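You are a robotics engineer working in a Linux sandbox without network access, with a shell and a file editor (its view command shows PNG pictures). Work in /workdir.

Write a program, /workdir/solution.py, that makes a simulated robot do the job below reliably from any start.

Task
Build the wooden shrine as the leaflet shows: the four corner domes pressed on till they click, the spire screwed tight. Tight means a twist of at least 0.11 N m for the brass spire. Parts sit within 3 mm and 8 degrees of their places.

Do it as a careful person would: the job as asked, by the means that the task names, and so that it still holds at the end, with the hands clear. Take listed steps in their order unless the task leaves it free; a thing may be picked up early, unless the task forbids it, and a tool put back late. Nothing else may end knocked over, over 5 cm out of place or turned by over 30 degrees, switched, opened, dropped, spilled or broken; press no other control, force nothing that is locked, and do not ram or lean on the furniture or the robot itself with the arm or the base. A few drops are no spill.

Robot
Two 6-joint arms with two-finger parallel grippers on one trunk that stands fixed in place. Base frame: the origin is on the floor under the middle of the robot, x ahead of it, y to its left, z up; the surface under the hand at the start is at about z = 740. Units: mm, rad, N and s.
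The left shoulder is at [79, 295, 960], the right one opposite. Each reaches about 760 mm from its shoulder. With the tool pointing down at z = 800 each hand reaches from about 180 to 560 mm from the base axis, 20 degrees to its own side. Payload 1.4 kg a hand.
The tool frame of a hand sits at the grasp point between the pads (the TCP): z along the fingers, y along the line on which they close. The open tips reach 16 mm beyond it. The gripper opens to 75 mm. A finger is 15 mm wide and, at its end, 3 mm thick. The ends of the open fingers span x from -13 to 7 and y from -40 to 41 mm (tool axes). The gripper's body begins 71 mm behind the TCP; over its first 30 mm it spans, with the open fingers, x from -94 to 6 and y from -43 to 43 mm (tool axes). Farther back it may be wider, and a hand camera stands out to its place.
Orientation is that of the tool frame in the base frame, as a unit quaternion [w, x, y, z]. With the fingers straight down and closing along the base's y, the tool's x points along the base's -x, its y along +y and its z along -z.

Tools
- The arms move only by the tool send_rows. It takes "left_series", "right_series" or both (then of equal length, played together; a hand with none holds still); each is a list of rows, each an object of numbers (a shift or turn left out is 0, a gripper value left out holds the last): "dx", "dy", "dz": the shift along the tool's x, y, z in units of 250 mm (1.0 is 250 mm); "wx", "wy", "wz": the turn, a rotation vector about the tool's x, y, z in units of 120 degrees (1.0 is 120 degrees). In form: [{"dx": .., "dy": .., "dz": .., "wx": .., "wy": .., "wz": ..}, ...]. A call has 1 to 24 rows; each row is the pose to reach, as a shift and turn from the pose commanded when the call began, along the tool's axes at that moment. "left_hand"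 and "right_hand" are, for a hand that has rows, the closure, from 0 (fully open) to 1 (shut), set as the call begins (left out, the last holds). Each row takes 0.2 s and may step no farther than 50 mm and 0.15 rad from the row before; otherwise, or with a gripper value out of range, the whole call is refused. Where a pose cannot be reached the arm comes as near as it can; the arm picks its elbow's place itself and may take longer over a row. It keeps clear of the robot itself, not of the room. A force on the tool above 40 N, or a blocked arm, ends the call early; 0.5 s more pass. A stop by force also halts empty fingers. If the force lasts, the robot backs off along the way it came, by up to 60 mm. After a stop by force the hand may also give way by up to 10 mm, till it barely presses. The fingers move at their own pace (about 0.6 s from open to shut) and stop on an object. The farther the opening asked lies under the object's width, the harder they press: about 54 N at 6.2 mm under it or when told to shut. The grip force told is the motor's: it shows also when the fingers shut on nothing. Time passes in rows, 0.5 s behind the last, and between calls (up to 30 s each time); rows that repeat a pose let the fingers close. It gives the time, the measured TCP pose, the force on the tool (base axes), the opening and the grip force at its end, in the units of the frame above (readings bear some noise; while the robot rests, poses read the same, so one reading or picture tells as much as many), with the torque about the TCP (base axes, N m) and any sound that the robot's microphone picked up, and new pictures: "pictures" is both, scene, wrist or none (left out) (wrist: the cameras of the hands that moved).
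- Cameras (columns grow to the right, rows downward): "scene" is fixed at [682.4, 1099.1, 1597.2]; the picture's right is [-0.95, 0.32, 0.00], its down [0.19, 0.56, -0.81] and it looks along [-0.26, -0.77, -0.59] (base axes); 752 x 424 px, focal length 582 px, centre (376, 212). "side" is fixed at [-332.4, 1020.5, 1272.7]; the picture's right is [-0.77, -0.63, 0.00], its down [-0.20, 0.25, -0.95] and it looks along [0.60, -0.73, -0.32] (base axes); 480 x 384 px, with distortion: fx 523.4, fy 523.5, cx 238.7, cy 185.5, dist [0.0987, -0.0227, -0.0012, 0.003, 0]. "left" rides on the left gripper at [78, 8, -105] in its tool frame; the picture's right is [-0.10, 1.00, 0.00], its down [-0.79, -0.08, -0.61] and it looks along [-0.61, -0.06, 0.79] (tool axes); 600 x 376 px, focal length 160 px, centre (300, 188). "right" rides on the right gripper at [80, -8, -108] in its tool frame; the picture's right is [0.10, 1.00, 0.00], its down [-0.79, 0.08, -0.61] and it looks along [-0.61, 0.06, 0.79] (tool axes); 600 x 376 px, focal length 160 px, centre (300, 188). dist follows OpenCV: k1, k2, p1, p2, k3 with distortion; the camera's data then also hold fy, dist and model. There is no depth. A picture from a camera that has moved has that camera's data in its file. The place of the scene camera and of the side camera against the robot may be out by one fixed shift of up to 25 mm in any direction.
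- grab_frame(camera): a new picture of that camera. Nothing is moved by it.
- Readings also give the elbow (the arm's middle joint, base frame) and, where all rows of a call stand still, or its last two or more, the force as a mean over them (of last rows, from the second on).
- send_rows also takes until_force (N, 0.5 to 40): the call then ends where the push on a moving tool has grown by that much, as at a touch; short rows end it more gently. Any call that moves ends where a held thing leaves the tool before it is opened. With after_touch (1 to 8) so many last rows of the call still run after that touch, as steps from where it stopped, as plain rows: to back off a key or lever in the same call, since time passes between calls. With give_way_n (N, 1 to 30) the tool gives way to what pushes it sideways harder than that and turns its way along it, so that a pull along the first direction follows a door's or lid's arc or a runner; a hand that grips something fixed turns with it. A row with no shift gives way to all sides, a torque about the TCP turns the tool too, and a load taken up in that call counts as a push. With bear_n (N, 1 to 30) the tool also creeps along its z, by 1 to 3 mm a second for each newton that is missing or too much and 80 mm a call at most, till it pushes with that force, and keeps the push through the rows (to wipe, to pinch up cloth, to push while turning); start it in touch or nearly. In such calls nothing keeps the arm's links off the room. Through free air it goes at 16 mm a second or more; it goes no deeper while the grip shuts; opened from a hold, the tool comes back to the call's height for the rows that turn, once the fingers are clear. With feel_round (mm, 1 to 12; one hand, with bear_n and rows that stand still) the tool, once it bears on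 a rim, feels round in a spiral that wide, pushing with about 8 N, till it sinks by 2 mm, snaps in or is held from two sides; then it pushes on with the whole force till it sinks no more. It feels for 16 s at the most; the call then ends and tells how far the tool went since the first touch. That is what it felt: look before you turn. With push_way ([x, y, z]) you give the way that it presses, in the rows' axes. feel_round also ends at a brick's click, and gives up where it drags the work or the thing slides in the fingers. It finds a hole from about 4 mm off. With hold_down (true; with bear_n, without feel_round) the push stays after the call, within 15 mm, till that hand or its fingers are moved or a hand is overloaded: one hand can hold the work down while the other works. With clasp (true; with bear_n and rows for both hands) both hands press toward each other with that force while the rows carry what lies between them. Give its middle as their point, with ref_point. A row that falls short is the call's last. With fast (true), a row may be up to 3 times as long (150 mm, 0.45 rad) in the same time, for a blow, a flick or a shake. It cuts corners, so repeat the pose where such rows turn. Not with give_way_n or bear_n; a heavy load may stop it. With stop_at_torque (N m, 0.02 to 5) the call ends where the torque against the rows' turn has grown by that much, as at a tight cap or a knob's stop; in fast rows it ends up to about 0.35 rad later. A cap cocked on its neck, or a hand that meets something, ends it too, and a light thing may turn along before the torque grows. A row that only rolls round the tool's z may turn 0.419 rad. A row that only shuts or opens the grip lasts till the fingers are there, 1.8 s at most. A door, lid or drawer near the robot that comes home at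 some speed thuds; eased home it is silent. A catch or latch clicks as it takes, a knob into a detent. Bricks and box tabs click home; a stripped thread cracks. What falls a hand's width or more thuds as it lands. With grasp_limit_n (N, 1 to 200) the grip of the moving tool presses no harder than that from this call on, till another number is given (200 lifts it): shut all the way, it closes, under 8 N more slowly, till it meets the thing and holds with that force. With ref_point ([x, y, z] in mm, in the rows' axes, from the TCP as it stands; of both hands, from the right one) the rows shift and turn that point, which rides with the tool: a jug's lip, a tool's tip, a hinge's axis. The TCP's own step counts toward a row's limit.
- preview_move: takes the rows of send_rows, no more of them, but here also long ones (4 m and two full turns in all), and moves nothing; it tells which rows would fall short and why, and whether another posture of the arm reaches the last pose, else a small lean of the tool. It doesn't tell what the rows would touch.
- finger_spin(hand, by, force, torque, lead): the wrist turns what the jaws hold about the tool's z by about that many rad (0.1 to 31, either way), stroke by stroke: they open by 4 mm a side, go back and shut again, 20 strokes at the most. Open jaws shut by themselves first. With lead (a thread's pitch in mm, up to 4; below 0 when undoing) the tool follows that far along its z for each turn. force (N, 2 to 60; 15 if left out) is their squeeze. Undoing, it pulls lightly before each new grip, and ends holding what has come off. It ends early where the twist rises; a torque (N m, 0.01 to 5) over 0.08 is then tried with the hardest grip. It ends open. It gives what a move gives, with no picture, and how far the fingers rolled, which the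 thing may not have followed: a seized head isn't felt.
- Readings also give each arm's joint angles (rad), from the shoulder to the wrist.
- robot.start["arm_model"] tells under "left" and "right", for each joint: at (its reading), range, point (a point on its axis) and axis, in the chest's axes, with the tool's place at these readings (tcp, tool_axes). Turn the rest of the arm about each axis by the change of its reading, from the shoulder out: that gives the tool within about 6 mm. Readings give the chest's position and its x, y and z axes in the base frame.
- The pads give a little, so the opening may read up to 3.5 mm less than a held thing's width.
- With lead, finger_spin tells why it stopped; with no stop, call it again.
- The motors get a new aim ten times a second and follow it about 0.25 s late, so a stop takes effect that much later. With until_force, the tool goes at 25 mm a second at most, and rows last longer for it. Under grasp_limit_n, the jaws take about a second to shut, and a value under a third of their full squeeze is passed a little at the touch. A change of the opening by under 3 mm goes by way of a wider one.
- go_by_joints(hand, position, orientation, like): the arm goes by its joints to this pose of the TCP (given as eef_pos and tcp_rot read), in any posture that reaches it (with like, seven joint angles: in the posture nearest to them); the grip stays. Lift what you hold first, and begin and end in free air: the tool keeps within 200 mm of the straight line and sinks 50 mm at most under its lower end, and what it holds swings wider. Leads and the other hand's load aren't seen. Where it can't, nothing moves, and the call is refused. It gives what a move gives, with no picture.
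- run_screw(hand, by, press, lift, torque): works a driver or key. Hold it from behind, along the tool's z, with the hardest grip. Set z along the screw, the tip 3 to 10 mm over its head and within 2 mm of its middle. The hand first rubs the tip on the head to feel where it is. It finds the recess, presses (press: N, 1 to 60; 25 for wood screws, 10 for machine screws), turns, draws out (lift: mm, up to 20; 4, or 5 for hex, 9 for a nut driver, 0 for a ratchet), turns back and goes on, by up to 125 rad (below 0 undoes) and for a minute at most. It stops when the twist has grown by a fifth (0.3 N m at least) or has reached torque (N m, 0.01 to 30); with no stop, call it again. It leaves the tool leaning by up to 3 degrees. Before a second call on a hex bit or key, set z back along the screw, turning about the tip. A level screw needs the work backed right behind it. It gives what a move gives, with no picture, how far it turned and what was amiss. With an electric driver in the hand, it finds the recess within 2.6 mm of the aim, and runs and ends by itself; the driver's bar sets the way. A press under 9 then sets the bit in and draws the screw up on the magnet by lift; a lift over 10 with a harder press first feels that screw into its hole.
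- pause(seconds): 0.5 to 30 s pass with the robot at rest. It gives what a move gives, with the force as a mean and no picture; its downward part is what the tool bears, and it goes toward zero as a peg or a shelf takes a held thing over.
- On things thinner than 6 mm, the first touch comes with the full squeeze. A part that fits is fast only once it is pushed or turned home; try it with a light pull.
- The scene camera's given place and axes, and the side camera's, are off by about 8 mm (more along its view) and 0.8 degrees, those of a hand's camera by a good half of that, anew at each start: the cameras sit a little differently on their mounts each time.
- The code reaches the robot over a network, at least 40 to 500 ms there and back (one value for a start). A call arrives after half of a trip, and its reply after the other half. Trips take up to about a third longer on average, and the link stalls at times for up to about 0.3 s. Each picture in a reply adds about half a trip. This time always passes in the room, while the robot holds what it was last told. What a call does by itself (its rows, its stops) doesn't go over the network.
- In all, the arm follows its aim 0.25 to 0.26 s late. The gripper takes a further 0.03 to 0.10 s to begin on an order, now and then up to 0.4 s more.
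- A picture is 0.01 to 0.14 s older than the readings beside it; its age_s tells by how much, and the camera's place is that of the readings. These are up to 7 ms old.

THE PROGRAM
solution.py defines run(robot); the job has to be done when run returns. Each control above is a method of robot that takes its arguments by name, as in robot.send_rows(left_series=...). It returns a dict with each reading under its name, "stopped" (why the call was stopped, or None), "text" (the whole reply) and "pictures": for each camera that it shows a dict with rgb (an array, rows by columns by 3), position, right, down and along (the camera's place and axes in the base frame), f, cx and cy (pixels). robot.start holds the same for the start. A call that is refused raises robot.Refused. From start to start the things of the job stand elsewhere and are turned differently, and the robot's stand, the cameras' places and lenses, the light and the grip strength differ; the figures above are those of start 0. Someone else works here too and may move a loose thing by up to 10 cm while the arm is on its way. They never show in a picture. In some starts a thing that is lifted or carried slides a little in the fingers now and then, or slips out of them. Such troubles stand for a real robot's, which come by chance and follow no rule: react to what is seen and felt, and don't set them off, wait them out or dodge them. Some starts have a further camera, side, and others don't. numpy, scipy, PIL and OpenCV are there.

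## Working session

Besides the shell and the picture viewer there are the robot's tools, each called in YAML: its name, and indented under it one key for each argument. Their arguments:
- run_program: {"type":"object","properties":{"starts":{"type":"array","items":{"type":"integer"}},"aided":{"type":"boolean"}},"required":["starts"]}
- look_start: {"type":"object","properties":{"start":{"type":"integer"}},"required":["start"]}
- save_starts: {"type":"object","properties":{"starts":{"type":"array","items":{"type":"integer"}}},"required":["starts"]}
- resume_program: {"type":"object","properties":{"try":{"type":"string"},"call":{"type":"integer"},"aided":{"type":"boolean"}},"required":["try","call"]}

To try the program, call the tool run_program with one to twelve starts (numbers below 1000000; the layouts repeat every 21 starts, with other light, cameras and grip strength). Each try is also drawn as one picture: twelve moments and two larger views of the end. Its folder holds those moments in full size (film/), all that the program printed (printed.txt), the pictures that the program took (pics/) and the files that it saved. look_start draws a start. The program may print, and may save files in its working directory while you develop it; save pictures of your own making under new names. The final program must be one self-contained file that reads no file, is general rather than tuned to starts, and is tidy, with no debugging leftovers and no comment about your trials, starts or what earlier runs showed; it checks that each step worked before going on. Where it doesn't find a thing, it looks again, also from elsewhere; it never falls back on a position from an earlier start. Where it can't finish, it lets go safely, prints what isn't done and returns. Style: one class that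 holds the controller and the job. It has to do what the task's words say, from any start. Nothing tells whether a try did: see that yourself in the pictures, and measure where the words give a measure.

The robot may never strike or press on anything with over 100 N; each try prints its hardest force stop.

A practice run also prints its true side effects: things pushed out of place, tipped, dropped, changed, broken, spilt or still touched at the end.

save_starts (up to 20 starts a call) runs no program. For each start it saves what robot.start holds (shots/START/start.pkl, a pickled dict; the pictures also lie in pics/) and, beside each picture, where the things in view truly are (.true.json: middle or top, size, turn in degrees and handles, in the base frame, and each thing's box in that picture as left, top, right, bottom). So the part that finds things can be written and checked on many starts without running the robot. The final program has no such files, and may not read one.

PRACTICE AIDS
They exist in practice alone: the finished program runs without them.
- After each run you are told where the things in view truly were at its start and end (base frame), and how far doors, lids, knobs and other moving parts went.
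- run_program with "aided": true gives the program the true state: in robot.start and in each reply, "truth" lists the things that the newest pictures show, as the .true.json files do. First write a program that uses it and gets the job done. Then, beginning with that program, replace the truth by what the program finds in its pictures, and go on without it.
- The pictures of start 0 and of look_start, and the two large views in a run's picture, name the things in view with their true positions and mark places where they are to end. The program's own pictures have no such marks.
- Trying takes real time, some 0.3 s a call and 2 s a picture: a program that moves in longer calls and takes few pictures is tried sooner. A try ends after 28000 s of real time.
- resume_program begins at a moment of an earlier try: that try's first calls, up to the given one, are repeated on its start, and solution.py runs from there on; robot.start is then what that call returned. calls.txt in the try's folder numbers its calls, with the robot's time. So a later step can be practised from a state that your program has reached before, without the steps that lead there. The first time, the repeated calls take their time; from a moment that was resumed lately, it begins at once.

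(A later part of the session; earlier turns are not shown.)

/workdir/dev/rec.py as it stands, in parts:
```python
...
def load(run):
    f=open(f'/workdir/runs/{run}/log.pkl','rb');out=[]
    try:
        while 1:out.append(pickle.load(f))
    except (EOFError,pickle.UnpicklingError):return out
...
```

```bash
cd /workdir/dev; cp runner.py ../solution.py; cat runner.py; cat dbg.py; cat src/d_core.py
```

```text
import sys; sys.path.insert(0,'/workdir/dev')
from dbg import go
def run(robot):go(robot,cap=300,total=2800)
import os;os.environ['OPENBLAS_NUM_THREADS']='1'
import sys,time,pickle,io,traceback
import shrine
from shrine import *
from rec import *
Record=SimpleNamespace
cv2.setNumThreads(1)
np.set_printoptions(precision=1,suppress=True,linewidth=190)
KINDS={k:v for k,v in vars(shrine).items() if isinstance(v,Record) and hasattr(v,'holds')}
KINDS.update({f'T{i}':t for i,t in enumerate(TIERS)})
CONST={**KINDS,**{k+'.s':v.shape for k,v in KINDS.items()}}
IDS={id(v):k for k,v in CONST.items()}
class P(pickle.Pickler):
    def persistent_id(s,o):return IDS.get(id(o))
class U(pickle.Unpickler):
    def persistent_load(s,k):return CONST[k]
def pdesc(T):return f"{T[:3,3]} y{np.degrees(np.arctan2(T[1,0],T[0,0])):.0f} t{np.degrees(np.arccos(np.clip(T[2,2],-1,1))):.1f}"
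def short(a):
    if isinstance(a,Record):
        if hasattr(a,'score'):return f"<{a.score:.2f} {a.size:.0f} {pdesc(a.place) if getattr(a,'place',None) is not None else ''}{' loose'*getattr(a,'loose',0)}>"
        if hasattr(a,'hold'):return f"<{a.arm.name} w{a.width:.0f} c{a.cost:.1f} last={bool(a.step)} {pdesc(a.goal)} lean{np.degrees(np.arccos(-.99999*(a.goal@a.hold)[2,2])):.0f}>"
        if hasattr(a,'tips'):return f'{a.arm.name} {pdesc(a.tool)} F{a.force} {a.tips[0]} {a.tips[-1]} {pdesc(a.end)}'
        if hasattr(a,'sits'):return f'above {a.above:.1f} {a.sits}'
        if hasattr(a,'place'):return pdesc(a.place)
        if hasattr(a,'rgb'):return f"v{a.n}"
        return getattr(a,'name',None) or a.kind.name+str((a.index-120)//6-3 if hasattr(a,'index') else '')
    if isinstance(a,np.ndarray):return pdesc(a) if a.shape==(4,4) else str(a)
    if isinstance(a,(list,tuple)):return '['+' '.join(map(short,a))+']'
    if isinstance(a,float):return f'{a:.2f}'
    return str(a)
class Debug(ShrineBuilder):
    def __init__(s,robot,out='out.txt',save=True):
        s.out=open(out,'w') if isinstance(out,str) else out;s.save=save;s.base=0;s.depth=0;s.notes=[]
        s.vf=open('views.pkl','wb') if save else None
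        with suppress(KeyError):super().__init__(robot)
    def say(s,*a):print(s.robot.n+s.base,*[short(x) for x in a],file=s.out,flush=True)
    def state(s,views=False):
        d={k:v for k,v in vars(s).items() if k not in('robot','out','vf','save','base')}
        if not views:d['views']=[]
        return d
    def checkpoint(s,tag):
        s.say('==',tag,f'cpu {time.process_time():.0f} clock',s.robot.last['clock'])
        if s.save:P(open(f'cp{s.robot.n+s.base}.pkl','wb')).dump(s.state())
    def restore(s,run,n):
        vars(s).update(U(open(f'/workdir/runs/{run}/cp{n}.pkl','rb')).load());s.base=n
        vars(s).setdefault('snaps',getattr(s,'clicks',0));vars(s).setdefault('pops',0);s.snags=[]
        for t in s.things:vars(t).setdefault('haunts',[])
        for a in s.arms:vars(a).setdefault('leg',None);vars(a).setdefault('engaged',False);vars(a).setdefault('adrift',False)
        for st,S in zip(s.steps,STEPS):vars(st).setdefault('turned',0);vars(st).setdefault('searches',0);st.goal=S[2];st.depth=S[3]
    def snap(s,arm):
        s.flush_view();v=super().snap(arm);v.n=s.robot.n+s.base;s.__class__.cur=v;return v
    cur=None
    def flush_view(s):
        v=s.cur;s.__class__.cur=None
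        if v is not None and s.vf:
            cam=s.camera(v.arm,v.angles)[0]
            P(s.vf).dump(dict(n=v.n,i=v.n-s.base,arm=v.arm.name,camera=cam,tool=s.chain(v.arm,v.angles)[0],hand=v.hands[0][2],hand2=(v.hands[1][2],s.chain(*v.hands[1][:2])[0]),held=next(((a.name,a.held.index) for a in s.arms if a.held),None),ground=v.arm.ground,bodies={t.index:(t.kind.shape,s.place(t)) for t in s.known()}));s.vf.flush()
    fuse=None;drops=0;luck=np.random.default_rng()
    def lift(s,arm,height):
        if height==24:s.fuse=int(s.luck.integers(4,30)) if s.luck.random()<s.drops*(arm.held.kind is not SCREEN)*(0.4 if arm.held.kind is ROOF else 1)*(arm.held.failures<0.6) else None
        return super().lift(arm,height)
    def send(s,*a,**k):
        s.flush_view()
        if s.fuse and len(a)==2+(len(a)>2 and a[2] is None) and a[0].held:
            arm,aims=a[:2]
            if len(aims)>=s.fuse:
                n,s.fuse=s.fuse,None;super().send(arm,aims[:n]);s.say('DROP',arm.held,s.place(arm.held))
                super().send(arm,list(aims[n:n+2]) or [arm.aim]*2,arm.opening+12);raise RuntimeError('dropped')
            s.fuse-=len(aims)
        super().send(*a,**k)
        if hasattr(s,'tq') and len(a)>2:s.tq.append('|')
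    def turn_spire(s,*a):
        r=super().turn_spire(*a);s.tq.append('%.0f'%(100*r)+'P'*('pop' in s.robot.last['text']));return r
    def read(s,reply):
        super().read(reply)
        for l in reply['text'].splitlines():
            if l.startswith('heard'):s.say(l)
    def persist(s,task,*a,**k):
        name=task.__name__
        if name in s.stop_at or name=='do_step' and s.steps.index(a[0]) in s.stop_at:s.checkpoint('stop');raise TimeoutError('stop')
        if name in('do_step','slide_plinth','review','reseat'):
            s.robot.limit=min(s.total,s.robot.last['clock']+s.cap+250*(name=='do_step' and a[0].kind in(SPIRE,LAMP)))
            s.checkpoint({'slide_plinth':'surveyed','do_step':'step'}.get(name,name)+(f' {s.steps.index(a[0])} {a[0].kind.name}' if name in('do_step','reseat') else ''))
        if name=='park':s.robot.limit=s.robot.last['clock']+100
        try:return super().persist(task,*a,**k)
        except TimeoutError:
            if not s.drops or name!='do_step' or s.robot.last['clock']>s.total:raise
            s.robot.limit+=100;return False
    def do_step(s,step):
        if getattr(step,'hopeless',0):raise RuntimeError('hopeless')
        return super().do_step(step)
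    def build_storey(s,steps):
        if not s.drops:return super().build_storey(steps)
        for r in range(2):
            for step in steps:
                if not step.done and not getattr(step,'hopeless',0) and not s.persist(s.do_step,step):
                    s.say('RAISED GAVE UP',step.kind.name);step.hopeless=1
                    for p in s.parts:p.haunts=[]
                    if step.kind in(PILLAR,ROOF,*TIERS):return False
                if step.kind in(DOME,SPIRE):s.fasten_domes()
            s.persist(s.review,attempts=2)
            if all(step.done or getattr(step,'hopeless',0) for step in steps):break
        return True
    stop_at=();cap=260;total=2600
    def track(s,view,thing,*a,**k):
        rel=lambda:inverse(s.camera(view.arm,view.angles)[0])@s.place(thing)@pose(thing.kind.shape.middle)
        s.refresh(view);A=rel();r=super().track(view,thing,*a,**k);d=twist(inverse(A)@rel())
        t=f"{thing.kind.name[:4]}:{r or 0:.2f}/{norm(d[:3]):.1f}/{norm(d[3:])/DEG:.1f}"
        if s.depth:s.notes.append(t)
        else:s.say('track',view,t)
        return r
    def stir(s,arm,tool):
        s.ref=tool;step=arm.leg.step;s.path.clear();s.path.append('%.1f,%.1f,%.1f'%tuple(s.place(arm.held)[:3,3]-(tool@arm.held.local)[:3,3]))
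        try:r=super().stir(arm,tool)
        finally:del s.ref
        s.say('stir',step.kind.name,r,*s.path);s.path.clear();return r
    path=[]
    def guide(s,arm,tools,point,force):
        r=super().guide(arm,tools,point,force)
        if hasattr(s,'ref'):s.path.append('~'*(len(tools)==7)+'%.1f,%.1f,%.1f'%tuple(moved(s.tool(arm),point)-moved(s.ref,point)))
        return r
    def screw(s,step):
        s.tq=[]
        try:return super().screw(step)
        finally:s.say('screw',step.turned,*s.tq);del s.tq
    def misfit(s,*a):
        r=super().misfit(*a)
        if norm(s.place(a[0])[:3,3]-(s.place(a[1].base)@r.goal)[:3,3])<35 and short(r)!=getattr(s,'lm',0):s.lm=short(r);s.say(r)
        return r
    def look(s,arm,*t):
        s.depth=1;s.notes=[]
        try:return super().look(arm,*t)
        finally:s.depth=0;s.say('look',arm.name[0],*s.notes)
def spy(name,args=()):
    def f(s,*a,**k):
        r=getattr(ShrineBuilder,name)(s,*a,**k)
        s.say(name,*[a[i] for i in args if i<len(a)],'->',r);return r
    f.__name__=name
    if hasattr(ShrineBuilder,name):setattr(Debug,name,f)
for n,a in dict(identify=(0,1,2),register=(0,1),plan=(0,),take=(0,),follow=(1,),plan_strokes=(),plan_rake=(0,),choose_site=(),lay_aside=(0,)).items():spy(n,a)
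shrine.print=lambda *a:None
def go(robot,resume=None,stop_at=(),cap=260,total=2600,then=None,drops=0):
    Debug.drops=drops
    b=Debug(Recorder(robot));b.robot.limit=620;Debug.stop_at=stop_at;Debug.cap=cap;Debug.total=total
    shrine.print=lambda m:b.say('RAISED' if m.startswith('Setback') else 'FAIL' if m.startswith('Not') else 'OK' if 'built' in m else 'said',m.replace('Setback: ',''))
    try:
        if resume:b.restore(*resume);b.robot.limit=1e9;Debug.survey=lambda s:True
        if any(s.done for s in b.steps):Debug.choose_site=lambda s,h:s.plinth.local
        if then:then(b)
        else:b.build();b.finish()
    except (RuntimeError,TimeoutError) as e:print(e);b.say('FAIL',e)
    except Exception:b.say(traceback.format_exc());print(traceback.format_exc()[-300:])
    b.flush_view();b.checkpoint('end')
    print(sum(s.done for s in b.steps),b.snaps-b.pops,round(time.process_time()))


# What the filter holds for an arm: each link's misplacement, the joints' sag and play, and the camera's mount.
LINK_ERRORS, SAG, BACKLASH, PLAY, MOUNT = slice(0, 36), slice(36, 42), slice(42, 48), slice(48, 54), slice(54, 60)
PLAY_SPREAD = np.array([0.12, 0.035, 0.035, 0.05, 0.05, 0.05]) * DEG
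ARM_SPREAD = np.concatenate(
    [np.r_[10, 4, 4, DEG, DEG, DEG]]
    + [np.r_[1.2, 1.2, 1.2, (0.25 + axis * offset) * DEG] for axis, offset in zip(AXES[1:], (1, 1, 3, 3, 3))]
    + [np.array([0.01, 0.05, 0.05, 0.5, 0.8, 0.8]) * DEG, np.full(6, 0.08 * DEG), PLAY_SPREAD,
       np.r_[4, 4, 9, np.full(3, 0.45 * DEG)]])
ROW_KEYS, ROW_UNITS = ('dx', 'dy', 'dz', 'wx', 'wy', 'wz'), np.repeat([250, 120 * DEG], 3)
TRAIL = np.array([0.14, 0.3, 0.22, 0.18, 0.24, 0.2]) * DEG
STIFFNESS = np.array([80, 80, 80, 11, 11, 11]) * 1000.0
STRETCHED = -0.82
TUCKED = np.array([0, -0.15, -0.05, -0.15, 0, 0])
STANDOFF = pose(-50 * Z)
JAW_ROOM = 12
ROOF_WEIGHT = 1.5
LOOSE_GRIP = 5
THREAD, PITCH, TIGHT_TWIST, BEARING = 6 * np.pi, 1, 0.2, 8
LEG_COST = 5
PATIENCE = 3


class ShrineBuilder:
    """The controller and the job. A step that goes wrong raises RuntimeError and is taken up again."""

    def __init__(self, robot):
        self.robot = robot
        self.things = []
        self.views = []
        self.snags = []
        self.snaps = self.pops = 0
        self.random = np.random.default_rng(0)
        self.arms = [self.new_arm('left', 1, 0), self.new_arm('right', -1, len(ARM_SPREAD))]
        self.plinth, self.board, self.leaflet = (self.new_thing(sort) for sort in (PLINTH, BOARD, LEAFLET))
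        self.parts = [self.new_thing(step[0]) for step in STEPS]
        self.roof = next(part for part in self.parts if part.kind is ROOF)
        self.steps = [record(kind=sort, base=self.roof if base is ROOF else self.plinth, goal=goal, depth=depth,
                             part=None, done=False, turned=0, searches=0) for sort, base, goal, depth, _ in STEPS]
        self.covariance = np.diag(np.r_[ARM_SPREAD, ARM_SPREAD, np.ones(6 * len(self.things))] ** 2)
        self.unknown_height = 190
        self.read(robot.start)
        for arm in self.arms:
            arm.aim = arm.reading
            arm.mount = inverse(arm.reading) @ picture_pose(robot.start['pictures'][arm.name])

    @staticmethod
    def new_arm(name, side, index):
        return record(name=name, side=side, index=index, shoulder=pose((60, 300 * side, 960)), held=None, leg=None,
                      errors=np.zeros(len(ARM_SPREAD)), settled=np.zeros(6), trim=np.zeros(6), ground=None,
                      engaged=False, adrift=False)

    def new_thing(self, sort):
        thing = record(index=2 * len(ARM_SPREAD) + 6 * len(self.things), kind=sort, parent=None, local=None,
                       failures=0, haunts=[])
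        self.things.append(thing)
        return thing

    def other(self, arm):
        return self.arms[arm is self.arms[0]]

    # Where things are.

    def chain(self, arm, angles):
        """The true pose of the tool at these joint readings, and how it hangs on the filter's state."""
        torques = gravity_torques(angles)
        leaning = np.tanh(torques / 0.05)
        angles = angles + arm.errors[SAG] * torques + arm.errors[BACKLASH] * leaning + arm.errors[PLAY]
        errors = arm.errors[LINK_ERRORS].reshape(6, 6)
        frame, links = arm.shoulder, []
        for link, joint in zip(pose(LINKS + errors[:, :3], errors[:, 3:]), pose(spin=AXES * angles[:, None])):
            links.append(adjoint(frame @ link))
            frame = frame @ link @ joint
        joints = np.transpose([link[:, 3:] @ axis for link, axis in zip(links, AXES)])
        slopes = np.zeros((6, len(self.covariance)))
        slopes[:, arm.index:arm.index + PLAY.stop] = np.hstack(links + [joints * torques, joints * leaning, joints])
        return frame @ FLANGE, slopes

    def tool(self, arm):
        return self.chain(arm, arm.angles)[0]

    def camera(self, arm, angles):
        place, slopes = self.chain(arm, angles)
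        place = place @ arm.mount @ pose(*arm.errors[MOUNT].reshape(2, 3))
        slopes[:, arm.index:][:, MOUNT] = adjoint(place)
        return place, slopes

    def locate(self, thing):
        if thing is None:
            return np.eye(4), np.zeros((6, len(self.covariance)))
        if thing in self.arms:
            return self.chain(thing, thing.angles)
        place, slopes = self.locate(thing.parent)
        place = place @ thing.local
        slopes[:, thing.index:thing.index + 6] = adjoint(place)
        return place, slopes

    def place(self, thing):
        return self.locate(thing)[0]

    def middle(self, thing):
        return moved(self.place(thing), thing.kind.shape.middle)

    def known(self):
        return [thing for thing in self.things if thing.local is not None]

    def assume(self, thing, parent, local, spread):
        """Starts the estimate of a thing afresh, as a pose on a hand, on another thing or in the room."""
        own = slice(thing.index, thing.index + 6)
        thing.parent, thing.local = parent, local
        self.covariance[own] = self.covariance[:, own] = 0
        self.covariance[own, own] = spread

    def doubt(self, thing, spread):
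        own = slice(thing.index, thing.index + 6)
        self.covariance[own, own] += spread

    def leeway(self, thing):
        """The ways in which a thing may have moved unseen: by sliding in the fingers, in its socket, or by a nudge."""
        if thing.parent in self.arms:
            rock = 3 if thing.kind.symmetry == ROUND else 0.7
            return spread_about(inverse(thing.local) @ pose(PAD), (4, 0.4, 4), (rock, 6, rock))
        if thing.parent is not None:
            return spread_about(np.eye(4), (0.6, 0.6, 2), 1.2 + 3 * Y * (thing.kind is SCREEN))
< truncated lines 283-375 >
...und), sharpness(view.rgb)
        return view

    def look(self, arm, *things):
        """Takes a picture, updates the big things and the given ones, and gives the scores of the latter."""
        view = self.snap(arm)
        scores = {}
        for thing in (self.plinth, self.board, self.roof, *things):
            if thing.local is not None and thing.index not in scores:
                self.doubt(thing, self.leeway(thing) * (0.07 if thing in things else 0.02) ** 2)
                if thing in things or norm(self.middle(thing) - view.camera[:3, 3]) < 520:
                    score = self.track(view, thing)
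                    if thing in (self.plinth, self.roof) and thing.parent is None and (score or 1) < 0.35:
                        score = self.follow(view, thing) or score
                    scores[thing.index] = score
        self.views = self.views[-45:] + [self.refresh(view)]
        return [scores[thing.index] for thing in things]

    def on_table(self, spots, margin=0):
        if self.board.local is None:
            return (np.abs(spots[..., :2] - [500, -50]) < [250, 480]).all(-1)
        spots = moved(inverse(self.board.local), spots)[..., :2]
        return ((spots > TABLE_REACH[0] + margin) & (spots < TABLE_REACH[1] - margin)).all(-1)

    def beyond_board(self, spots):
        return (np.abs(moved(inverse(self.board.local), spots)[..., :2]) - BOARD_HALF).max(-1)

    # Moving.

    @staticmethod
    def note_reading(arm, reading):
        arm.reading = reading
        arm.angles = joint_angles(inverse(arm.shoulder) @ reading)

    def read(self, reply):
        for arm in self.arms:
            spin = Rotation.from_quat(np.roll(reply[arm.name + '_tcp_rot'], -1)).as_rotvec()
            self.note_reading(arm, pose(reply[arm.name + '_eef_pos'], spin))
            arm.opening = reply[arm.name + '_opening']
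            arm.force, arm.torque = np.array(reply[arm.name + '_contact_force']), np.array(reply[arm.name + '_torque'])
        heard = ' '.join(line for line in reply['text'].splitlines() if line.startswith('heard'))
        self.snaps += heard.count('snap')
        self.pops += heard.count('pop')

    def order(self, control, **arguments):
        try:
            reply = control(**arguments)
        except self.robot.Refused as refusal:
            raise RuntimeError(f'a move was refused: {refusal}') from refusal
        self.read(reply)
        return reply

    def reset_aim(self, arm):
        """Makes the present pose the commanded one, from which the next rows count."""
        aim = arm.reading
        with suppress(RuntimeError):
            self.order(self.robot.go_by_joints, hand=arm.name, position=aim[:3, 3].tolist(),
                       orientation=np.roll(Rotation.from_matrix(aim[:3, :3]).as_quat(), 1).tolist())
            arm.aim, arm.adrift = aim, False

    def send(self, arm, aims, opening=None, **options):
        """Sends the arm through poses given as it reads them. Strides too long for a row are split."""
        if opening is not None:
            options[arm.name + '_hand'] = float(np.clip(1 - opening / 75, 0, 1))
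        aims = np.concatenate([between(a, b, 48, 0.145) for a, b in zip([arm.aim, *aims], aims)])
        for start in range(0, len(aims), 24):
            chunk = aims[start:start + 24]
            rows = [dict(zip(ROW_KEYS, (twist(inverse(arm.aim) @ aim) / ROW_UNITS).tolist())) for aim in chunk]
            reply = self.order(self.robot.send_rows, **{arm.name + '_series': rows}, **options)
            arm.aim, short = chunk[-1], 'hand out of reach' in reply['text']
            if reply['stopped'] or short:
                arm.aim, arm.adrift = arm.reading, short
                raise RuntimeError(reply['stopped'] or 'the arm falls short')

    def grip(self, arm, opening, force=200):
        self.send(arm, [arm.aim] * 2, opening, grasp_limit_n=force)

    def readings_for(self, arm, tool):
        """The pose that the arm reads when its tool truly is at the given one."""
        reading = arm.shoulder @ link_frames(self.angles_for(arm, tool))[-1]
        for _ in range(3):
            reading = reading @ inverse(self.chain(arm, joint_angles(inverse(arm.shoulder) @ reading))[0]) @ tool
        return reading

    def guide(self, arm, tools, point, force):
        """Leads the tool through true poses while a point on it bears down with a force.

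        Each joint's aim runs ahead by its friction, and by what the joint gives under the force.
        """
        angles = joint_angles(inverse(arm.shoulder) @ self.readings_for(arm, tools[-1]) @ inverse(tools[-1]) @ tools)
        frames = link_frames(angles[-1])
        push = Z * (force - ROOF_WEIGHT * (arm.held is self.roof))
        torques = [frame[:3, :3] @ axis @ np.cross(push, moved(frames[-1], point) - frame[:3, 3])
                   for frame, axis in zip(frames, AXES)]
        leads = [np.zeros(6)]
        for stride in np.diff(angles, axis=0, prepend=[arm.angles]):
            leads.append(np.clip(leads[-1] + 1.5 * stride, -TRAIL, TRAIL))
        self.send(arm, arm.shoulder @ link_frames(angles + leads[1:] + arm.trim + torques / STIFFNESS)[-1])
        return angles[-1] - arm.angles

    def glide(self, arm, tool, point=PAD, force=0, pace=12):
        """Goes straight to a pose by so many mm a row, and gives by how much the joints fall short."""
        return self.guide(arm, between(self.tool(arm), tool, pace, 0.08), point, force)

    def steer(self, arm, tool, point=PAD, within=1.5, tries=3):
        """Goes to a pose through free air, and trims the joints' aims till a point on the tool is where it should be."""
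        for _ in range(tries):
            miss = twist(pose(-point) @ inverse(self.tool(arm)) @ tool @ pose(point))
            if norm(tool[:3, :3] @ miss[:3] * [1, 1, 0.6]) < within and norm(miss[3:]) < 0.7 * within * DEG:
                break
            arm.trim = np.clip(arm.trim + 0.6 * self.glide(arm, tool, point), -2 * DEG, 2 * DEG)

    @staticmethod
    def rough_model(arm):
        """The shoulder's true pose and the offsets of the joints, which is all that planning needs."""
        errors = arm.errors[LINK_ERRORS].reshape(6, 6)
        return arm.shoulder @ pose(errors[0, :3], errors[0, 3:]), np.r_[0, (errors[1:, 3:] * AXES[1:]).sum(1)]

    def angles_for(self, arm, tools):
        shoulder, offsets = self.rough_model(arm)
        return joint_angles(inverse(shoulder) @ tools) - offsets

    def arm_blocks(self, arm, angles, opening):
        """The blocks that the arm and its load fill, for each of some postures."""
        shoulder, offsets = self.rough_model(arm)
        frames = [shoulder @ frame for frame in link_frames(angles + offsets)]
        blocks = [moved(frames[2], FOREARM), moved(frames[3], WRIST), hand_blocks(frames[6], opening)]
        if arm.held:
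            blocks.append(moved(frames[6] @ arm.held.local, arm.held.kind.blocks))
        return np.concatenate(blocks, 1)

    def bulk(self, arm):
        """The room that an arm takes up as it stands, with the berth that the robot keeps around its elbow."""
        frames = link_frames(arm.angles)
        return np.concatenate([self.arm_blocks(arm, arm.angles[None], arm.opening)[0]]
                              + [moved(arm.shoulder @ frame, berth) for frame, berth in zip(frames[1:], BERTHS)])

    def obstacles(self, *skipped):
        blocks = [BENCH] + [moved(self.place(thing), thing.kind.blocks) for thing in self.known()
                            if thing not in skipped and thing.parent not in self.arms]
        blocks += [moved(self.place(parent) @ local, part.kind.blocks) for part in self.parts for parent, local in part.haunts]
        blocks.append(UNSEEN_ROOM if self.leaflet.local is None else moved(self.board.local, ROOM))
        if self.unknown_height:
            blocks.append(corners(box(GROUND, 0, TABLE + self.unknown_height, 400, 900, 600)))
        return np.concatenate(blocks)

    def route(self, arm, goal, opening):
        """Postures that lead to the goal with room to spare, by way of raised or drawn-in ones if need be."""
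        blocks = np.concatenate([self.obstacles(), self.bulk(self.other(arm))])
        ends = np.array([arm.angles, goal])
        bodies = self.arm_blocks(arm, ends, opening)
        room = np.minimum(gaps(bodies, blocks, 40), body_room(arm, ends, opening).clip(0))
        checked = {}

        def free(a, b):
            key = a.tobytes() + b.tobytes()
            if key not in checked:
                postures = np.linspace(a, b, int(np.abs(b - a).max() / 0.03) + 2)
                path = self.arm_blocks(arm, postures, opening)
                away = [norm(path - body).max((1, 2)) for body in bodies]
                need = np.min([gap - 0.3 * abs(gap) - 1 + 0.12 * way for gap, way in zip(room, away)], 0)
                checked[key] = (np.minimum(gaps(path, blocks, 25), body_room(arm, postures, opening).clip(0))
                                >= np.minimum(need, 22)).all()
            return checked[key]

        def stops(angles, extra):
            tucked = np.r_[angles[0], TUCKED[1:5], angles[5]]
            raised = joint_angles(pose(np.outer([30, 70, 120, 180], Z)) @ link_frames(angles)[-1])
            options = [angles, *raised[joint_room(raised) > 0.05]]
            options += [start + (tucked - start) * share for start in options[::2] for share in (0.2, 0.5, 1, 1.3)]
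            options += [angles - lift * np.eye(6)[1] for lift in (0.15, 0.35)]
            return options + list(angles + self.random.normal([0, -0.2, 0, 0, 0, 0], 0.15, (extra, 6)))

        for extra in (0, 40):
            paths = [np.array([ends[0], a, b, ends[1]]) for a, b in product(*[stops(end, extra) for end in ends])]
            for path in sorted(paths, key=lambda path: norm(np.diff(path, axis=0) * [2, 2, 2, 1, 1, 1]).sum()):
                if joint_room(path[1:]).min() > -0.01 and free(*path[:2]) and free(*path[2:]) and free(*path[1:3]):
                    return path
        raise RuntimeError('no free way for the arm')

    def swing(self, arm, goal, opening=None):
        path = self.route(arm, goal, max(arm.opening, opening or 0))
        if norm(arm.aim[:3, 3] - arm.reading[:3, 3]) < 25:
            path[0] = joint_angles(inverse(arm.shoulder) @ arm.aim)
        fine = np.concatenate([np.linspace(a, b, 200) for a, b in zip(path, path[1:])])
        tools = link_frames(fine)[-1]
        ways = inverse(tools[:-1]) @ tools[1:]
        rows = np.maximum(norm(ways[:, :3, 3]) / 45, Rotation.from_matrix(ways[:, :3, :3]).magnitude() / 0.135)
        rows /= np.minimum(0.3 + 0.6 * np.minimum(np.cumsum(rows), rows.sum() - np.cumsum(rows)), 1)
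        clock = np.r_[0, np.cumsum(rows)]
        ticks = np.linspace(0, clock[-1], int(clock[-1]) + 2)[1:]
        angles = np.transpose([np.interp(ticks, clock, joint) for joint in fine.T])
        arm.trim = np.zeros(6)
        self.send(arm, arm.shoulder @ link_frames(angles)[-1], opening)
        if arm.adrift:
            self.reset_aim(arm)

    def park(self, arm):
        rest = TUCKED + [0.3 * arm.side, 0, 0, 0, 0, 0]
        if norm(arm.angles - rest) > 0.1:
            self.swing(arm, rest)

    def within_reach(self, arm, tool):
        """The pose itself, or else the same with the least lean about the pads that the arm can reach."""
        pad = moved(tool, PAD)
        axis = unit(np.cross(pad - arm.shoulder[:3, 3], Z))
        tools = pose(pad, np.outer(np.arange(20) * DEG, axis)) @ pose(-pad) @ tool
        return tools[np.minimum(joint_room(self.angles_for(arm, tools)), 0.05).argmax()]

    def roomiest(self, arm, tools, opening, enough):
        """The first of some poses that leaves the arm enough room, or else the one that leaves it most."""
        angles = self.angles_for(arm, tools)
        room = gaps(self.arm_blocks(arm, angles, opening), self.obstacles(), enough)
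        return tools[np.where(joint_room(angles) > 0.03, room, -np.inf).argmax()]

    def travel(self, arm, tool, opening=None):
        """Parks the idle arm and goes to a pose. If this arm bars the other's way, it is drawn in first."""
        if not self.other(arm).held:
            try:
                self.park(self.other(arm))
            except RuntimeError:
                self.park(arm)
                self.park(self.other(arm))
        self.swing(arm, joint_angles(inverse(arm.shoulder) @ self.readings_for(arm, self.within_reach(arm, tool))), opening)

    def face(self, point, distance, way, thing=None, only=None, roll=None):
        """Brings a free hand's camera to where it sees a point, as nearly from the given way as it can.

        Next to a busy hand, it shuts its fingers and may look sideways, so as to come nearer.
        """
        busy = [arm for arm in self.arms if arm.held]
        glances, opening = ((0, -0.8, 0.8, -1.25, 1.25), 4) if busy else ((0,), 75)
        yaws, leans, reaches, glances = np.array(list(product(
            range(-180, 180, 15), range(-10, 80, 10), (1, 1.2, 1.5, 2, 2.5), glances))).T
        turns = pose(point, np.outer(yaws * DEG, Z)) @ about(Y, -leans * DEG) @ DOWN
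        bodies = [(each.kind.shape, self.place(each)) for each in self.known() if each is not thing]
        bodies += [(solid(PALM + fingers(arm.opening)), self.tool(arm)) for arm in busy]
        options = []
        for arm in [only] if only else [arm for arm in self.arms if not arm.held]:
            spots = 0.88 * distance * reaches[:, None] * (np.outer(glances, X) - 0.53 * Y + Z)
            tools = turns @ pose(-moved(arm.mount, spots))
            angles, back = self.angles_for(arm, tools), unit((tools @ arm.mount)[:, :3, 3] - point)
            hidden = sum(np.isfinite(cast(bodies, point + shift, back)[0]) for shift in 10 * np.array([X, Y, -X, -Y]))
            costs = 3 * norm(back - unit(np.asarray(way))) + 3 * reaches + 0.7 * hidden + 0.25 * norm(angles - arm.angles)
            costs += 0 if roll is None else 2 * np.abs(angles[:, 5] - roll)
            best = np.argsort(costs)
            best = best[(joint_room(angles[best]) > 0.1) & (angles[best, 2] > STRETCHED)][:800]
            if len(best):
                body = self.arm_blocks(arm, angles[best], opening)
                clear = np.minimum(gaps(body, self.obstacles(), 30), body_room(arm, angles[best], opening)) > 20
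                for each in busy:
                    clear &= gaps(body, self.bulk(each), 55) > 50
                options += [(costs[i], arm, tools[i]) for i in best[clear][:9:4]]
        for _, arm, tool in sorted(options, key=lambda option: option[0]):
            with suppress(RuntimeError):
                self.travel(arm, tool, opening)
                return arm
        return None

    def inspect(self, point, distance, way, *things):
        """Looks at a point from another place, if there is one to look from."""
        arm = self.face(point, distance, way, *things[:1])
        return self.look(arm, *things) if arm else [None] * len(things)
```

```bash
cd /workdir; ls; ls runs 2>/dev/null | tail -15; d=$(ls -d */037*109* 037*109* 2>/dev/null | head -1); echo $d; cat $d/printed.txt | uniq -c | head -40
```

```text
dev
lst.py
lst2.py
mont.py
pics
runs
shots
solution.py
start0
tri.py
v
034_start96
035_start7
036_start91
037_start105
037_start106
037_start107
037_start108
037_start109
037_start110
037_start111
037_start112
037_start113
037_start114
037_start115
037_start116
runs/037_start109
      3 Setback: the roof cannot be lined up.
      7 Setback: the dome does not go in.
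      1 Setback: stopped in row 22 (left hand): the held thing left the tool; the commanded pose is now the measured one.
      1 Setback: the dome is not in the fingers.
      1 The spire is tight after 3.08 turns, at a twist of 0.21 N m.
      1 Setback: the hand is held up on its way to the crest.
      1 Setback: the dome does not go in.
      1 Setback: the dome was missed by the fingers.
     12 Setback: the dome does not go in.
      1 Setback: stopped in row 10 (left hand): the held thing left the tool; the commanded pose is now the measured one.
      1 Setback: the dome is not in the fingers.
      1 Not done: the dome is not fitted.
```

```bash
cd /workdir/runs/037_start109; ls; ls pics | sed -n 1,5p; ls pics | awk -F_ '$1>=440 && $1<=560' | grep -v json | tr '\n' ' '; sed -n 462,500p calls.txt | cut -c1-220; cat /workdir/dev/pp.py
```

```text
calls.txt
film
film.png
pics
printed.txt
solution.py
000_left.json
000_left.png
000_right.json
000_right.png
000_scene.json
440_right.png 444_left.png 445_right.png 449_left.png 450_right.png 453_left.png 456_right.png 459_left.png 461_left.png 467_left.png 470_right.png 471_left.png 475_right.png 476_left.png 480_right.png 481_left.png 485_right.png 486_left.png 491_right.png 492_left.png 496_right.png 497_left.png 501_right.png 502_left.png 507_right.png 508_left.png 513_right.png 514_left.png 518_right.png 519_left.png 523_right.png 524_left.png 528_right.png 529_left.png 533_left.png 542_left.png 544_left.png 546_left.png 552_left.png 554_left.png 560_left.png 462 713.3 s send_rows
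463 714.3 s send_rows
464 714.4 s grab_frame
465 714.8 s grab_frame
466 716.1 s send_rows
467 718.7 s send_rows
468 719.8 s send_rows
469 722.8 s send_rows
470 722.9 s grab_frame
471 723.3 s grab_frame
472 724.6 s send_rows
473 725.7 s send_rows
474 726.9 s send_rows
475 727.0 s grab_frame
476 727.4 s grab_frame
477 728.7 s send_rows
478 729.9 s send_rows
479 731.0 s send_rows
480 731.0 s grab_frame
481 731.4 s grab_frame
482 732.8 s send_rows
483 733.8 s send_rows
484 734.9 s send_rows
485 734.9 s grab_frame
486 735.3 s grab_frame
487 736.7 s send_rows
488 739.3 s send_rows
489 742.4 s send_rows
490 742.5 s grab_frame
491 744.0 s send_rows
492 745.0 s send_rows
493 746.0 s send_rows
494 748.6 s send_rows
495 749.4 s send_rows
496 750.6 s send_rows
497 752.5 s send_rows
498 752.5 s grab_frame
499 754.5 s send_rows
500 754.6 s grab_frame
"""pp.py RUN lo hi [step] [crop] : raw pictures of a run"""
import sys,glob,cv2,numpy as np,geo
run,lo,hi=sys.argv[1],int(sys.argv[2]),int(sys.argv[3]);st=int((sys.argv[4:]or[1])[0]);l,t,r,b=eval((sys.argv[5:]or['120,0,480,260'])[0]);out=[]
F=sorted((int(f.split('/')[-1].split('_')[0]),f) for f in glob.glob(f'/workdir/runs/{run}/pics/*.png'))
for n,f in [x for x in F if lo<=x[0]<=hi][::st]:
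    im=(255*(cv2.imread(f)[t:b,l:r]/255)**.75).astype('uint8');cv2.putText(im,f.split('/')[-1][:-4],(3,13),0,.45,(255,0,0),1);out.append(im)
geo.sheet(out,1450//(r-l));print(len(out))
```

```bash
cd /workdir/dev; sed -n 112,215p src/d_core.py; cat src/b_parts.py
```

```text
        self.covariance[own] = self.covariance[:, own] = 0
        self.covariance[own, own] = spread

    def doubt(self, thing, spread):
        own = slice(thing.index, thing.index + 6)
        self.covariance[own, own] += spread

    def leeway(self, thing):
        """The ways in which a thing may have moved unseen: by sliding in the fingers, in its socket, or by a nudge."""
        if thing.parent in self.arms:
            rock = 3 if thing.kind.symmetry == ROUND else 0.7
            return spread_about(inverse(thing.local) @ pose(PAD), (4, 0.4, 4), (rock, 6, rock))
        if thing.parent is not None:
            return spread_about(np.eye(4), (0.6, 0.6, 2), 1.2 + 3 * Y * (thing.kind is SCREEN))
        if thing in (self.plinth, self.board, self.roof):
            return level_spread(thing.kind.shape, thing.local, (5, 5, 0.5), (0.4, 0.4, 2.5))
        rise, tilt = (0.7, 1) if self.lies_flat(thing.kind, thing.local) else (2.5, 5)
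        return level_spread(thing.kind.shape, thing.local, (3.5, 3.5, rise), (tilt, tilt, 6))

    def settle(self, arm, angles):
        """The joints' play is forgotten as the arm moves."""
        keep = np.exp(-norm(angles - arm.settled) / np.array([0.03, 0.15, 0.15, 0.15, 0.15, 0.15]))
        own = np.arange(arm.index + PLAY.start, arm.index + PLAY.stop)
        arm.settled = angles
        arm.errors[PLAY] *= keep
        self.covariance[own] *= keep[:, None]
        self.covariance[:, own] *= keep
        self.covariance[own, own] += (1 - keep ** 2) * PLAY_SPREAD ** 2

    def refresh(self, view):
        """Brings a view's camera pose and bodies up to what is known now."""
        self.settle(view.arm, view.angles)
        view.camera = self.camera(view.arm, view.angles)[0]
        view.bodies = {thing.index: (thing.kind.shape, self.place(thing)) for thing in self.known()}
        view.bodies.update({arm.index: (hand, self.chain(arm, angles)[0]) for arm, angles, hand in view.hands})
        return view

    def backing(self, view, thing, place):
        """How well the parts that stand on a thing show where they would be with the thing at this pose."""
        spread = spread_about(np.eye(4), 0.7, 0.5)
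        fits = [fit([view], part.kind.shape, place @ part.local, spread, part.index) for part in self.parts if part.parent is thing]
        return sum(found.score * found.size for found in fits) / (sum(found.size for found in fits) + 30)

    def track(self, view, thing, guess=None, needed=0):
        """Fits a thing in a view and feeds the filter. Gives the fit's score, or None if too little of it shows."""
        self.refresh(view)
        body = thing.kind.shape
        place, slopes = self.locate(thing)
        slopes = adjoint(inverse(place)) @ (slopes - self.camera(view.arm, view.angles)[1])
        distance = norm(moved(place, body.middle) - view.camera[:3, 3])
        spread = slopes @ self.covariance @ slopes.T + spread_about(pose(body.middle), distance / 900, 0.12)
        start = place if guess is None else guess
        found = fit([view], body, start, spread, thing.index)
        if found.size < 25:
            return None
        if found.score < (0.85 if thing.parent is self.other(view.arm) else 0.6) or found.surprise > 20:
            leeway = self.leeway(thing)
            other = fit([view], body, start, spread + leeway, thing.index)
            if (other.size > 25 and (body.radius < 100 or other.size > 200 and other.surprise < 18)
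                    and other.score > max(other.needed, found.score + (0.12 if found.surprise < 30 else -0.02))
                    and self.backing(view, thing, other.place) >= self.backing(view, thing, found.place) - 0.02):
                self.doubt(thing, leeway)
                found, spread = other, spread + leeway
        if found.score > max(needed, found.needed):
            change = twist(inverse(place) @ found.place)
            left = inverse(inverse(spread) + found.information) + np.diag(np.repeat([1, 1e-5], 3)) * (0.04 * norm(change)) ** 2
            gain = self.covariance @ slopes.T @ inverse(spread)
            self.covariance -= gain @ (spread - left) @ gain.T
            self.covariance = (self.covariance + self.covariance.T) / 2
            change = gain @ change
            for arm in self.arms:
                arm.errors += change[arm.index:arm.index + len(ARM_SPREAD)]
            for each in self.known():
                each.local = each.local @ pose(*change[each.index:each.index + 6].reshape(2, 3))
        return found.score

    def follow(self, view, thing):
        """Takes up the new place of a big thing if the view clearly shows that it has been shoved aside."""
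        body = thing.kind.shape
        guess = max((sweep([view], body, thing.local @ about(Z, yaw * DEG), 105, thing.index) for yaw in (0, -12, 12)),
                    key=lambda trial: trial[0])[1]
        found = fit([view], body, guess, level_spread(body, guess, (10, 10, 2.5), (1, 1, 6)), thing.index)
        if found.score < 0.68 or found.size < 300 or found.surprise > 30:
            return None
        self.register(thing, found.place)
        return self.track(view, thing)

    # Looking.

    def snap(self, arm):
        """Takes a picture with a hand's camera. A stretched arm is first given time to come to rest."""
        if arm.angles[2] < STRETCHED - 0.04:
            self.send(arm, [arm.aim] * 8)
        picture = self.robot.grab_frame(camera=arm.name)['pictures'][arm.name]
        self.note_reading(arm, picture_pose(picture) @ inverse(arm.mount))
        hands = [(each, each.angles, solid(body + fingers(each.opening - 2) + fingers(each.opening + 4)))
                 for each, body in ((arm, RAIL), (self.other(arm), RAIL + PALM))]
        view = self.refresh(record(arm=arm, angles=arm.angles, hands=hands, rgb=np.asarray(picture['rgb']),
                                   focal=picture['f'], centre=np.array([picture['cx'], picture['cy']]) - 0.5))
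        pixels = np.mgrid[4:view.rgb.shape[1]:12, 4:view.rgb.shape[0]:12].reshape(2, -1).T
        rays, eye = sight_lines(view, pixels), view.camera[:3, 3]
        spots = eye + rays * (eye[2] - TABLE) / np.maximum(-rays[:, 2:], 1e-3)
        bare = np.isinf(cast(view.bodies.values(), eye, rays)[0]) & self.on_table(spots)
        if bare.sum() > 60 or arm.ground is None:


# The kit.

TABLE = 740
BOARD_HALF, BOARD_HEIGHT = np.array([160, 400]), 9
TABLE_REACH = np.array([[-220, -605], [420, 590]])
ROOM = corners(box(GROUND, -60, 0, 450, 900, 230, 280) + box(GROUND, -60, 900, 900, 50, 0, -660))
UNSEEN_ROOM = corners(box(GROUND, 0, 2000, 900, 50, 0, -610) + box(GROUND, 0, 1030, 100, 900, 760))
BENCH = corners(box(GROUND, 802, 876, 138, 470) + box(GROUND, 876, 1700, 45, 45)
                + box(GROUND, 876, 1000, 42, 42, 60, 300) + box(GROUND, 876, 1000, 42, 42, 60, -300))
ROUND = 24


def body_room(arm, angles, opening):
    """How much nearer to its own body the robot would let a hand come, which it reckons from its readings."""
    tools = arm.shoulder @ link_frames(angles)[-1]
    blocks = hand_blocks(tools, opening)
    blocks[:, 2:4] = moved(pose(moved(tools, (85, 8 * arm.side, -117))), CAMERA_BERTH)
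    return gaps(blocks, BENCH, 45) - 18


def kind(name, material, body, blocks, symmetry=1, pinches=(), rests=()):
    """A sort of part. A pinch is (point, widths along x and y, cost); a rest is a way that can point down."""
    grasps = []
    for point, widths, cost in pinches:
        for step, lean in product(range(0, ROUND, 1 if symmetry == ROUND else 6), (45, *range(-180, 180, 10))):
            width = widths[step % 12 != 6]
            if width:
                hold = pose(point, Z * step * 15 * DEG) @ about(Y, -lean * DEG) @ DOWN @ pose(-PAD)
                spots = moved(inverse(hold), corners(blocks)) - EYE
                unseen = 12 * max((spots[..., 0] / spots[..., 2].clip(1)).max() - 0.05, 0) + 3 * ramp(norm(spots).min(), 85, 50)
                least = step % (ROUND // symmetry)
                family = (*moved(about(Z, (least - step) * 15 * DEG), point).round().astype(int), least, lean)
                grasps.append((hold, width, cost + min(unseen, 6) * (body.radius < 100), family))
    if grasps and symmetry < ROUND:
        hands = {width: corners(PALM + fingers(width + 4)) for width in {grasp[1] for grasp in grasps}}
        room = gaps(np.array([moved(hold, hands[width]) for hold, width, _, _ in grasps]), corners(blocks), 2)
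        grasps = [grasp for grasp, gap in zip(grasps, room) if gap > 1]
    holds, widths, costs, families = zip(*grasps) if grasps else ((), (), (), ())
    poses, feet = [], body.points if rests else corners(blocks)
    for down in (-Z, *rests):
        rest = pose(spin=Rotation.align_vectors([-Z], [down])[0].as_rotvec())
        poses.append(pose(-np.r_[moved(rest, body.middle)[:2], moved(rest, feet)[..., 2].min()]) @ rest)
    return record(name=name, material=material, shape=body, blocks=corners(blocks), symmetry=symmetry, rests=poses,
                  holds=np.array(holds), widths=np.array(widths), costs=np.array(costs, float),
                  families=np.unique(families, axis=0, return_inverse=True)[1].ravel())


def by_family(sort, costs):
    """The least cost in each family of holds, which are the same but for the part's symmetry."""
    order = np.argsort(sort.families)
    return np.minimum.reduceat(costs[..., order], np.unique(sort.families[order], return_index=True)[1], -1)


def turned_kind(name, profile, pinches, rests, holes=()):
    radius = max(r for _, r in profile)
    blocks = tapered((0, radius), (pinches[0] + 6, radius), profile[-1])
    return kind(name, BRASS, shape(lathe(BRASS, *profile), holes, 2), blocks, ROUND,
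                [(Z * height, (2 * radius, 2 * radius), 4 * rank) for rank, height in enumerate(pinches)], rests)


def edge_pinches(width, height):
    """The pinches across a plate that has fallen flat."""
    return [((x, 0, height), (0, width), 5) for x in (6, -6)]


def plate_kind(name, half, height, spots):
    slabs = box(LIGHT, 0, height, 3, half)
    pinches = [((0, y, z), (6, 0), cost) for y, z, cost in spots] + edge_pinches(2 * half, height - 12) * (half < 36)
    return kind(name, LIGHT, shape(slabs), slabs, 2, pinches, [X])


def tier_kind(name, a, b):
    body = shape(box(DARK, 0, 12, a - 1.4, b - 1.4) + box(DARK, 12, 13, a, b)
                 + loft(DARK, rect(13, a, b), rect(20, a - 6.2, b - 8.3)), [rect(20, 6.4, 6.4)], 2)
    pinches = [(Z * 12, (2 * a, 2 * b * (b < 33)), 0)] + [((0, y, 12), (2 * a, 0), 1) for y in (b / 2, -b / 2)]
    return kind(name, DARK, body, box(DARK, 0, 20, a, b), 2, pinches, [Z, Y - 0.11 * Z])


POSTS = [(63, 58), (63, -58), (-31, 58), (-31, -58)]
RACKS = box(LIGHT, 9, 22, 13, 100, -30, -245.5) + box(LIGHT, 9, 22, 13, 112, 45, -245.5) \
    + box(LIGHT, 9, 25, 16, 96, 125, -295.5)
BOARD_SLABS = RACKS + box(GROUND, 0, BOARD_HEIGHT, *BOARD_HALF)
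SHEET = loft(PAPER, rect(0, 1, 210), rect(262, 1, 210, 152))
ROOF_SLABS = box(LIGHT, 0, 12, 67, 78) + box(DARK, 12, 70, 6, 6)

BOARD = kind('board', LIGHT, shape(RACKS, spacing=4), BOARD_SLABS)
LEAFLET = kind('leaflet', PAPER, shape(SHEET, spacing=8), SHEET + box(PAPER, 0, 40, 80, 200, 110))
PLINTH = kind(
    'plinth', DARK,
    shape(box(DARK, 13, 34, 83.8, 81.8) + box(DARK, 9, 13, 88.6, 86.6),
          [rect(34, 6.7, 6.7, *post) for post in POSTS] + [rect(34, 3.3, 45.4, 63), rect(34, 20.5, 25.5, 18)]
          + [ring for y in (58, -58) for ring in (rect(34, 33.4, 3.3, 16, y), circle(34, 9.5, -66, y))], 3.5),
    box(DARK, 0, 13, 89, 87) + box(DARK, 13, 26, 84, 82) + box(DARK, 26, 34, 40, 82, -44) + box(DARK, 26, 34, 22, 82, 62)
    + box(DARK, 26, 34, 22, 28, 18, 53.7) + box(DARK, 26, 34, 22, 28, 18, -53.7),
    1, [((18, y, 35.5), (0, 56), 0) for y in (53.7, -53.7)] + [((61.5, 0, 35.5), (45, 0), 0)])
ROOF = kind(
    'roof', LIGHT,
    shape(ROOF_SLABS + lathe(BRASS, (70, 2.5), (84, 2.5)),
          [circle(12, 4.5, x - 16, y) for x, y in POSTS] + [rect(12, 2.75, 29.4, -54)], 3),
    ROOF_SLABS + box(BRASS, 70, 84, 3, 3), 1, [(Z * 42, (12, 12), 0), (Z * 58, (12, 12), 0.2)])
PILLAR = kind(
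    'pillar', DARK,
    shape(box(DARK, 0, 12, 6.3, 6.3) + box(DARK, 12, 35, 11, 11) + box(DARK, 117.3, 127.3, 11, 11)
          + lathe(DARK, (35, 8.5), (41.5, 7.1), (48, 8.9), (101, 6.8), (104, 8.8), (108.6, 6.9), (117.3, 10.2))
          + lathe(BRASS, (127.3, 4), (148, 4))),
    box(DARK, 0, 127, 11, 11) + box(BRASS, 127, 148, 4, 4), 4,
    [(Z * 124.5, (22, 22), 0), (Z * 85, (15, 15), 3), (Z * 24, (22, 22), 3)], [X])
SEAT = kind(
    'seat', RED,
    shape(box(BRASS, 0, 18.2, 20, 25) + loft(RED, rect(18.2, 18, 23), rect(23, 18, 23), rect(26, 14, 19))),
    box(RED, 0, 26, 20, 25), 2, [(Z * 18, (40, 50), 0)], [X, Y, Z])
CREST = kind(
    'crest', BRASS,
    shape(loft(BRASS, *[rect(z, 2.5, half) for z, half in ((0, 29), (13, 29), (24, 22), (32, 12), (35, 2))])),
    box(BRASS, 0, 35, 2.5, 29), 1,
    [(Z * 22, (5, 0), 0), ((0, 13, 19.5), (5, 0), 1), ((0, -13, 19.5), (5, 0), 1)] + edge_pinches(58, 17), [X, -X])
SCREEN = plate_kind('back screen', 45, 112, [(y, z, abs(y) / 100) for y in (0, 32, -32) for z in (98, 82)])
RAILING = plate_kind('railing', 33, 48, [(0, 39, 0), (22, 39, 0.5), (-22, 39, 0.5)])
PLATES = SCREEN, RAILING, CREST
LAMP = turned_kind('lamp', [(0, 9), (8.2, 9), (11, 3.9), (17.2, 5.3), (23.6, 3.9), (28.2, 10.4), (36.5, 10.5)],
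                   [30, 5], [X - 0.04 * Z, Z])
DOME = turned_kind('dome', [(0, 10.8), (6, 10.8), (10.8, 11.7), (16.5, 10.4), (23, 2.5), (26, 2.9), (30.7, 0.3)],
                   [12], [X - 0.08 * Z, X + 0.68 * Z, X + 0.23 * Z], [circle(0, 5.8)])
SPIRE = turned_kind('spire', [(0, 12), (2, 12), (5, 8), (9.8, 12.8), (19, 13), (26, 6.8), (27, 8.5), (31.5, 3.7),
                              (42, 0.5)], [13], [X - 0.06 * Z, X + 0.52 * Z])
TIERS = [tier_kind('large tier', 28.5, 40), tier_kind('middle tier', 23, 32), tier_kind('small tier', 17.5, 24)]

# The leaflet's steps: part, what it goes on, its place there, how deep it goes in, and its slot in the racks.
STEPS = (
    [(SEAT, PLINTH, pose((18, 0, 28)), 6, None), (SCREEN, PLINTH, pose((63, 0, 24)), 10, (45, -300, 12))]
    + [(RAILING, PLINTH, pose((16, y, 24), Z * np.pi / 2), 10, (-30, slot, 12)) for y, slot in ((58, -191), (-58, -299))]
    + [(LAMP, PLINTH, pose((-66, y, 27)), 7, None) for y in (58, -58)]
    + [(PILLAR, PLINTH, pose((x, y, 22)), 12, (125, -217 - 52 * i, 13)) for i, (x, y) in enumerate(POSTS)]
    + [(ROOF, PLINTH, pose((16, 0, 149)), 21, None)]
    + [(DOME, ROOF, pose((x - 16, y, 12)), 9, None) for x, y in POSTS]
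    + [(tier, ROOF, pose(Z * z), 70 - z, None) for tier, z in zip(TIERS, (12, 32, 52))]
    + [(SPIRE, ROOF, pose(Z * 75), 9, None), (CREST, ROOF, pose((-54, 0, 4)), 8, (45, -175, 14))])
STOCKED_RACKS = kind('board', LIGHT, shape(
    RACKS + [(material, *np.split(hull + slot, 2)) for sort, _, _, _, slot in STEPS if slot
             for material, hull in zip(sort.shape.materials, sort.shape.hulls)], spacing=6), BOARD_SLABS)
```

```bash
cd /workdir/dev; python3 pp.py 037_start109 470 492 1 60,0,540,330; python3 - <<'E'
import json,glob
for n in (461,467,471,476,481,486,492,497,502):
    j=json.load(open(f'/workdir/runs/037_start109/pics/{n}_left.json'));print(n,j['position'],j['along'])
for n in (470,475):
    j=json.load(open(f'/workdir/runs/037_start109/pics/{n}_right.json'));print(n,j['position'],j['along'])
E
```

```text
10
461 [380.6, 210.9, 821.9] [0.98, -0.1205, -0.1585]
467 [388.9, 211.3, 842.2] [0.9829, -0.1076, -0.1495]
471 [379.5, 13.6, 1009.6] [0.9275, -0.3376, -0.1607]
476 [383.3, 8.2, 1001.5] [0.9327, -0.3392, -0.1228]
481 [384.3, 6.6, 998.8] [0.9335, -0.3409, -0.1104]
486 [385.1, 5.1, 998.5] [0.934, -0.3405, -0.1088]
492 [380.3, 10.4, 1006.8] [0.9295, -0.3366, -0.1508]
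497 [382.8, 8.8, 1001.1] [0.9326, -0.3393, -0.1229]
502 [383.7, 7.4, 999.0] [0.9313, -0.3454, -0.1151]
470 [448.8, -220.4, 1055.7] [0.9259, 0.2876, -0.245]
475 [448.8, -220.5, 1055.9] [0.9257, 0.2884, -0.2444]
```

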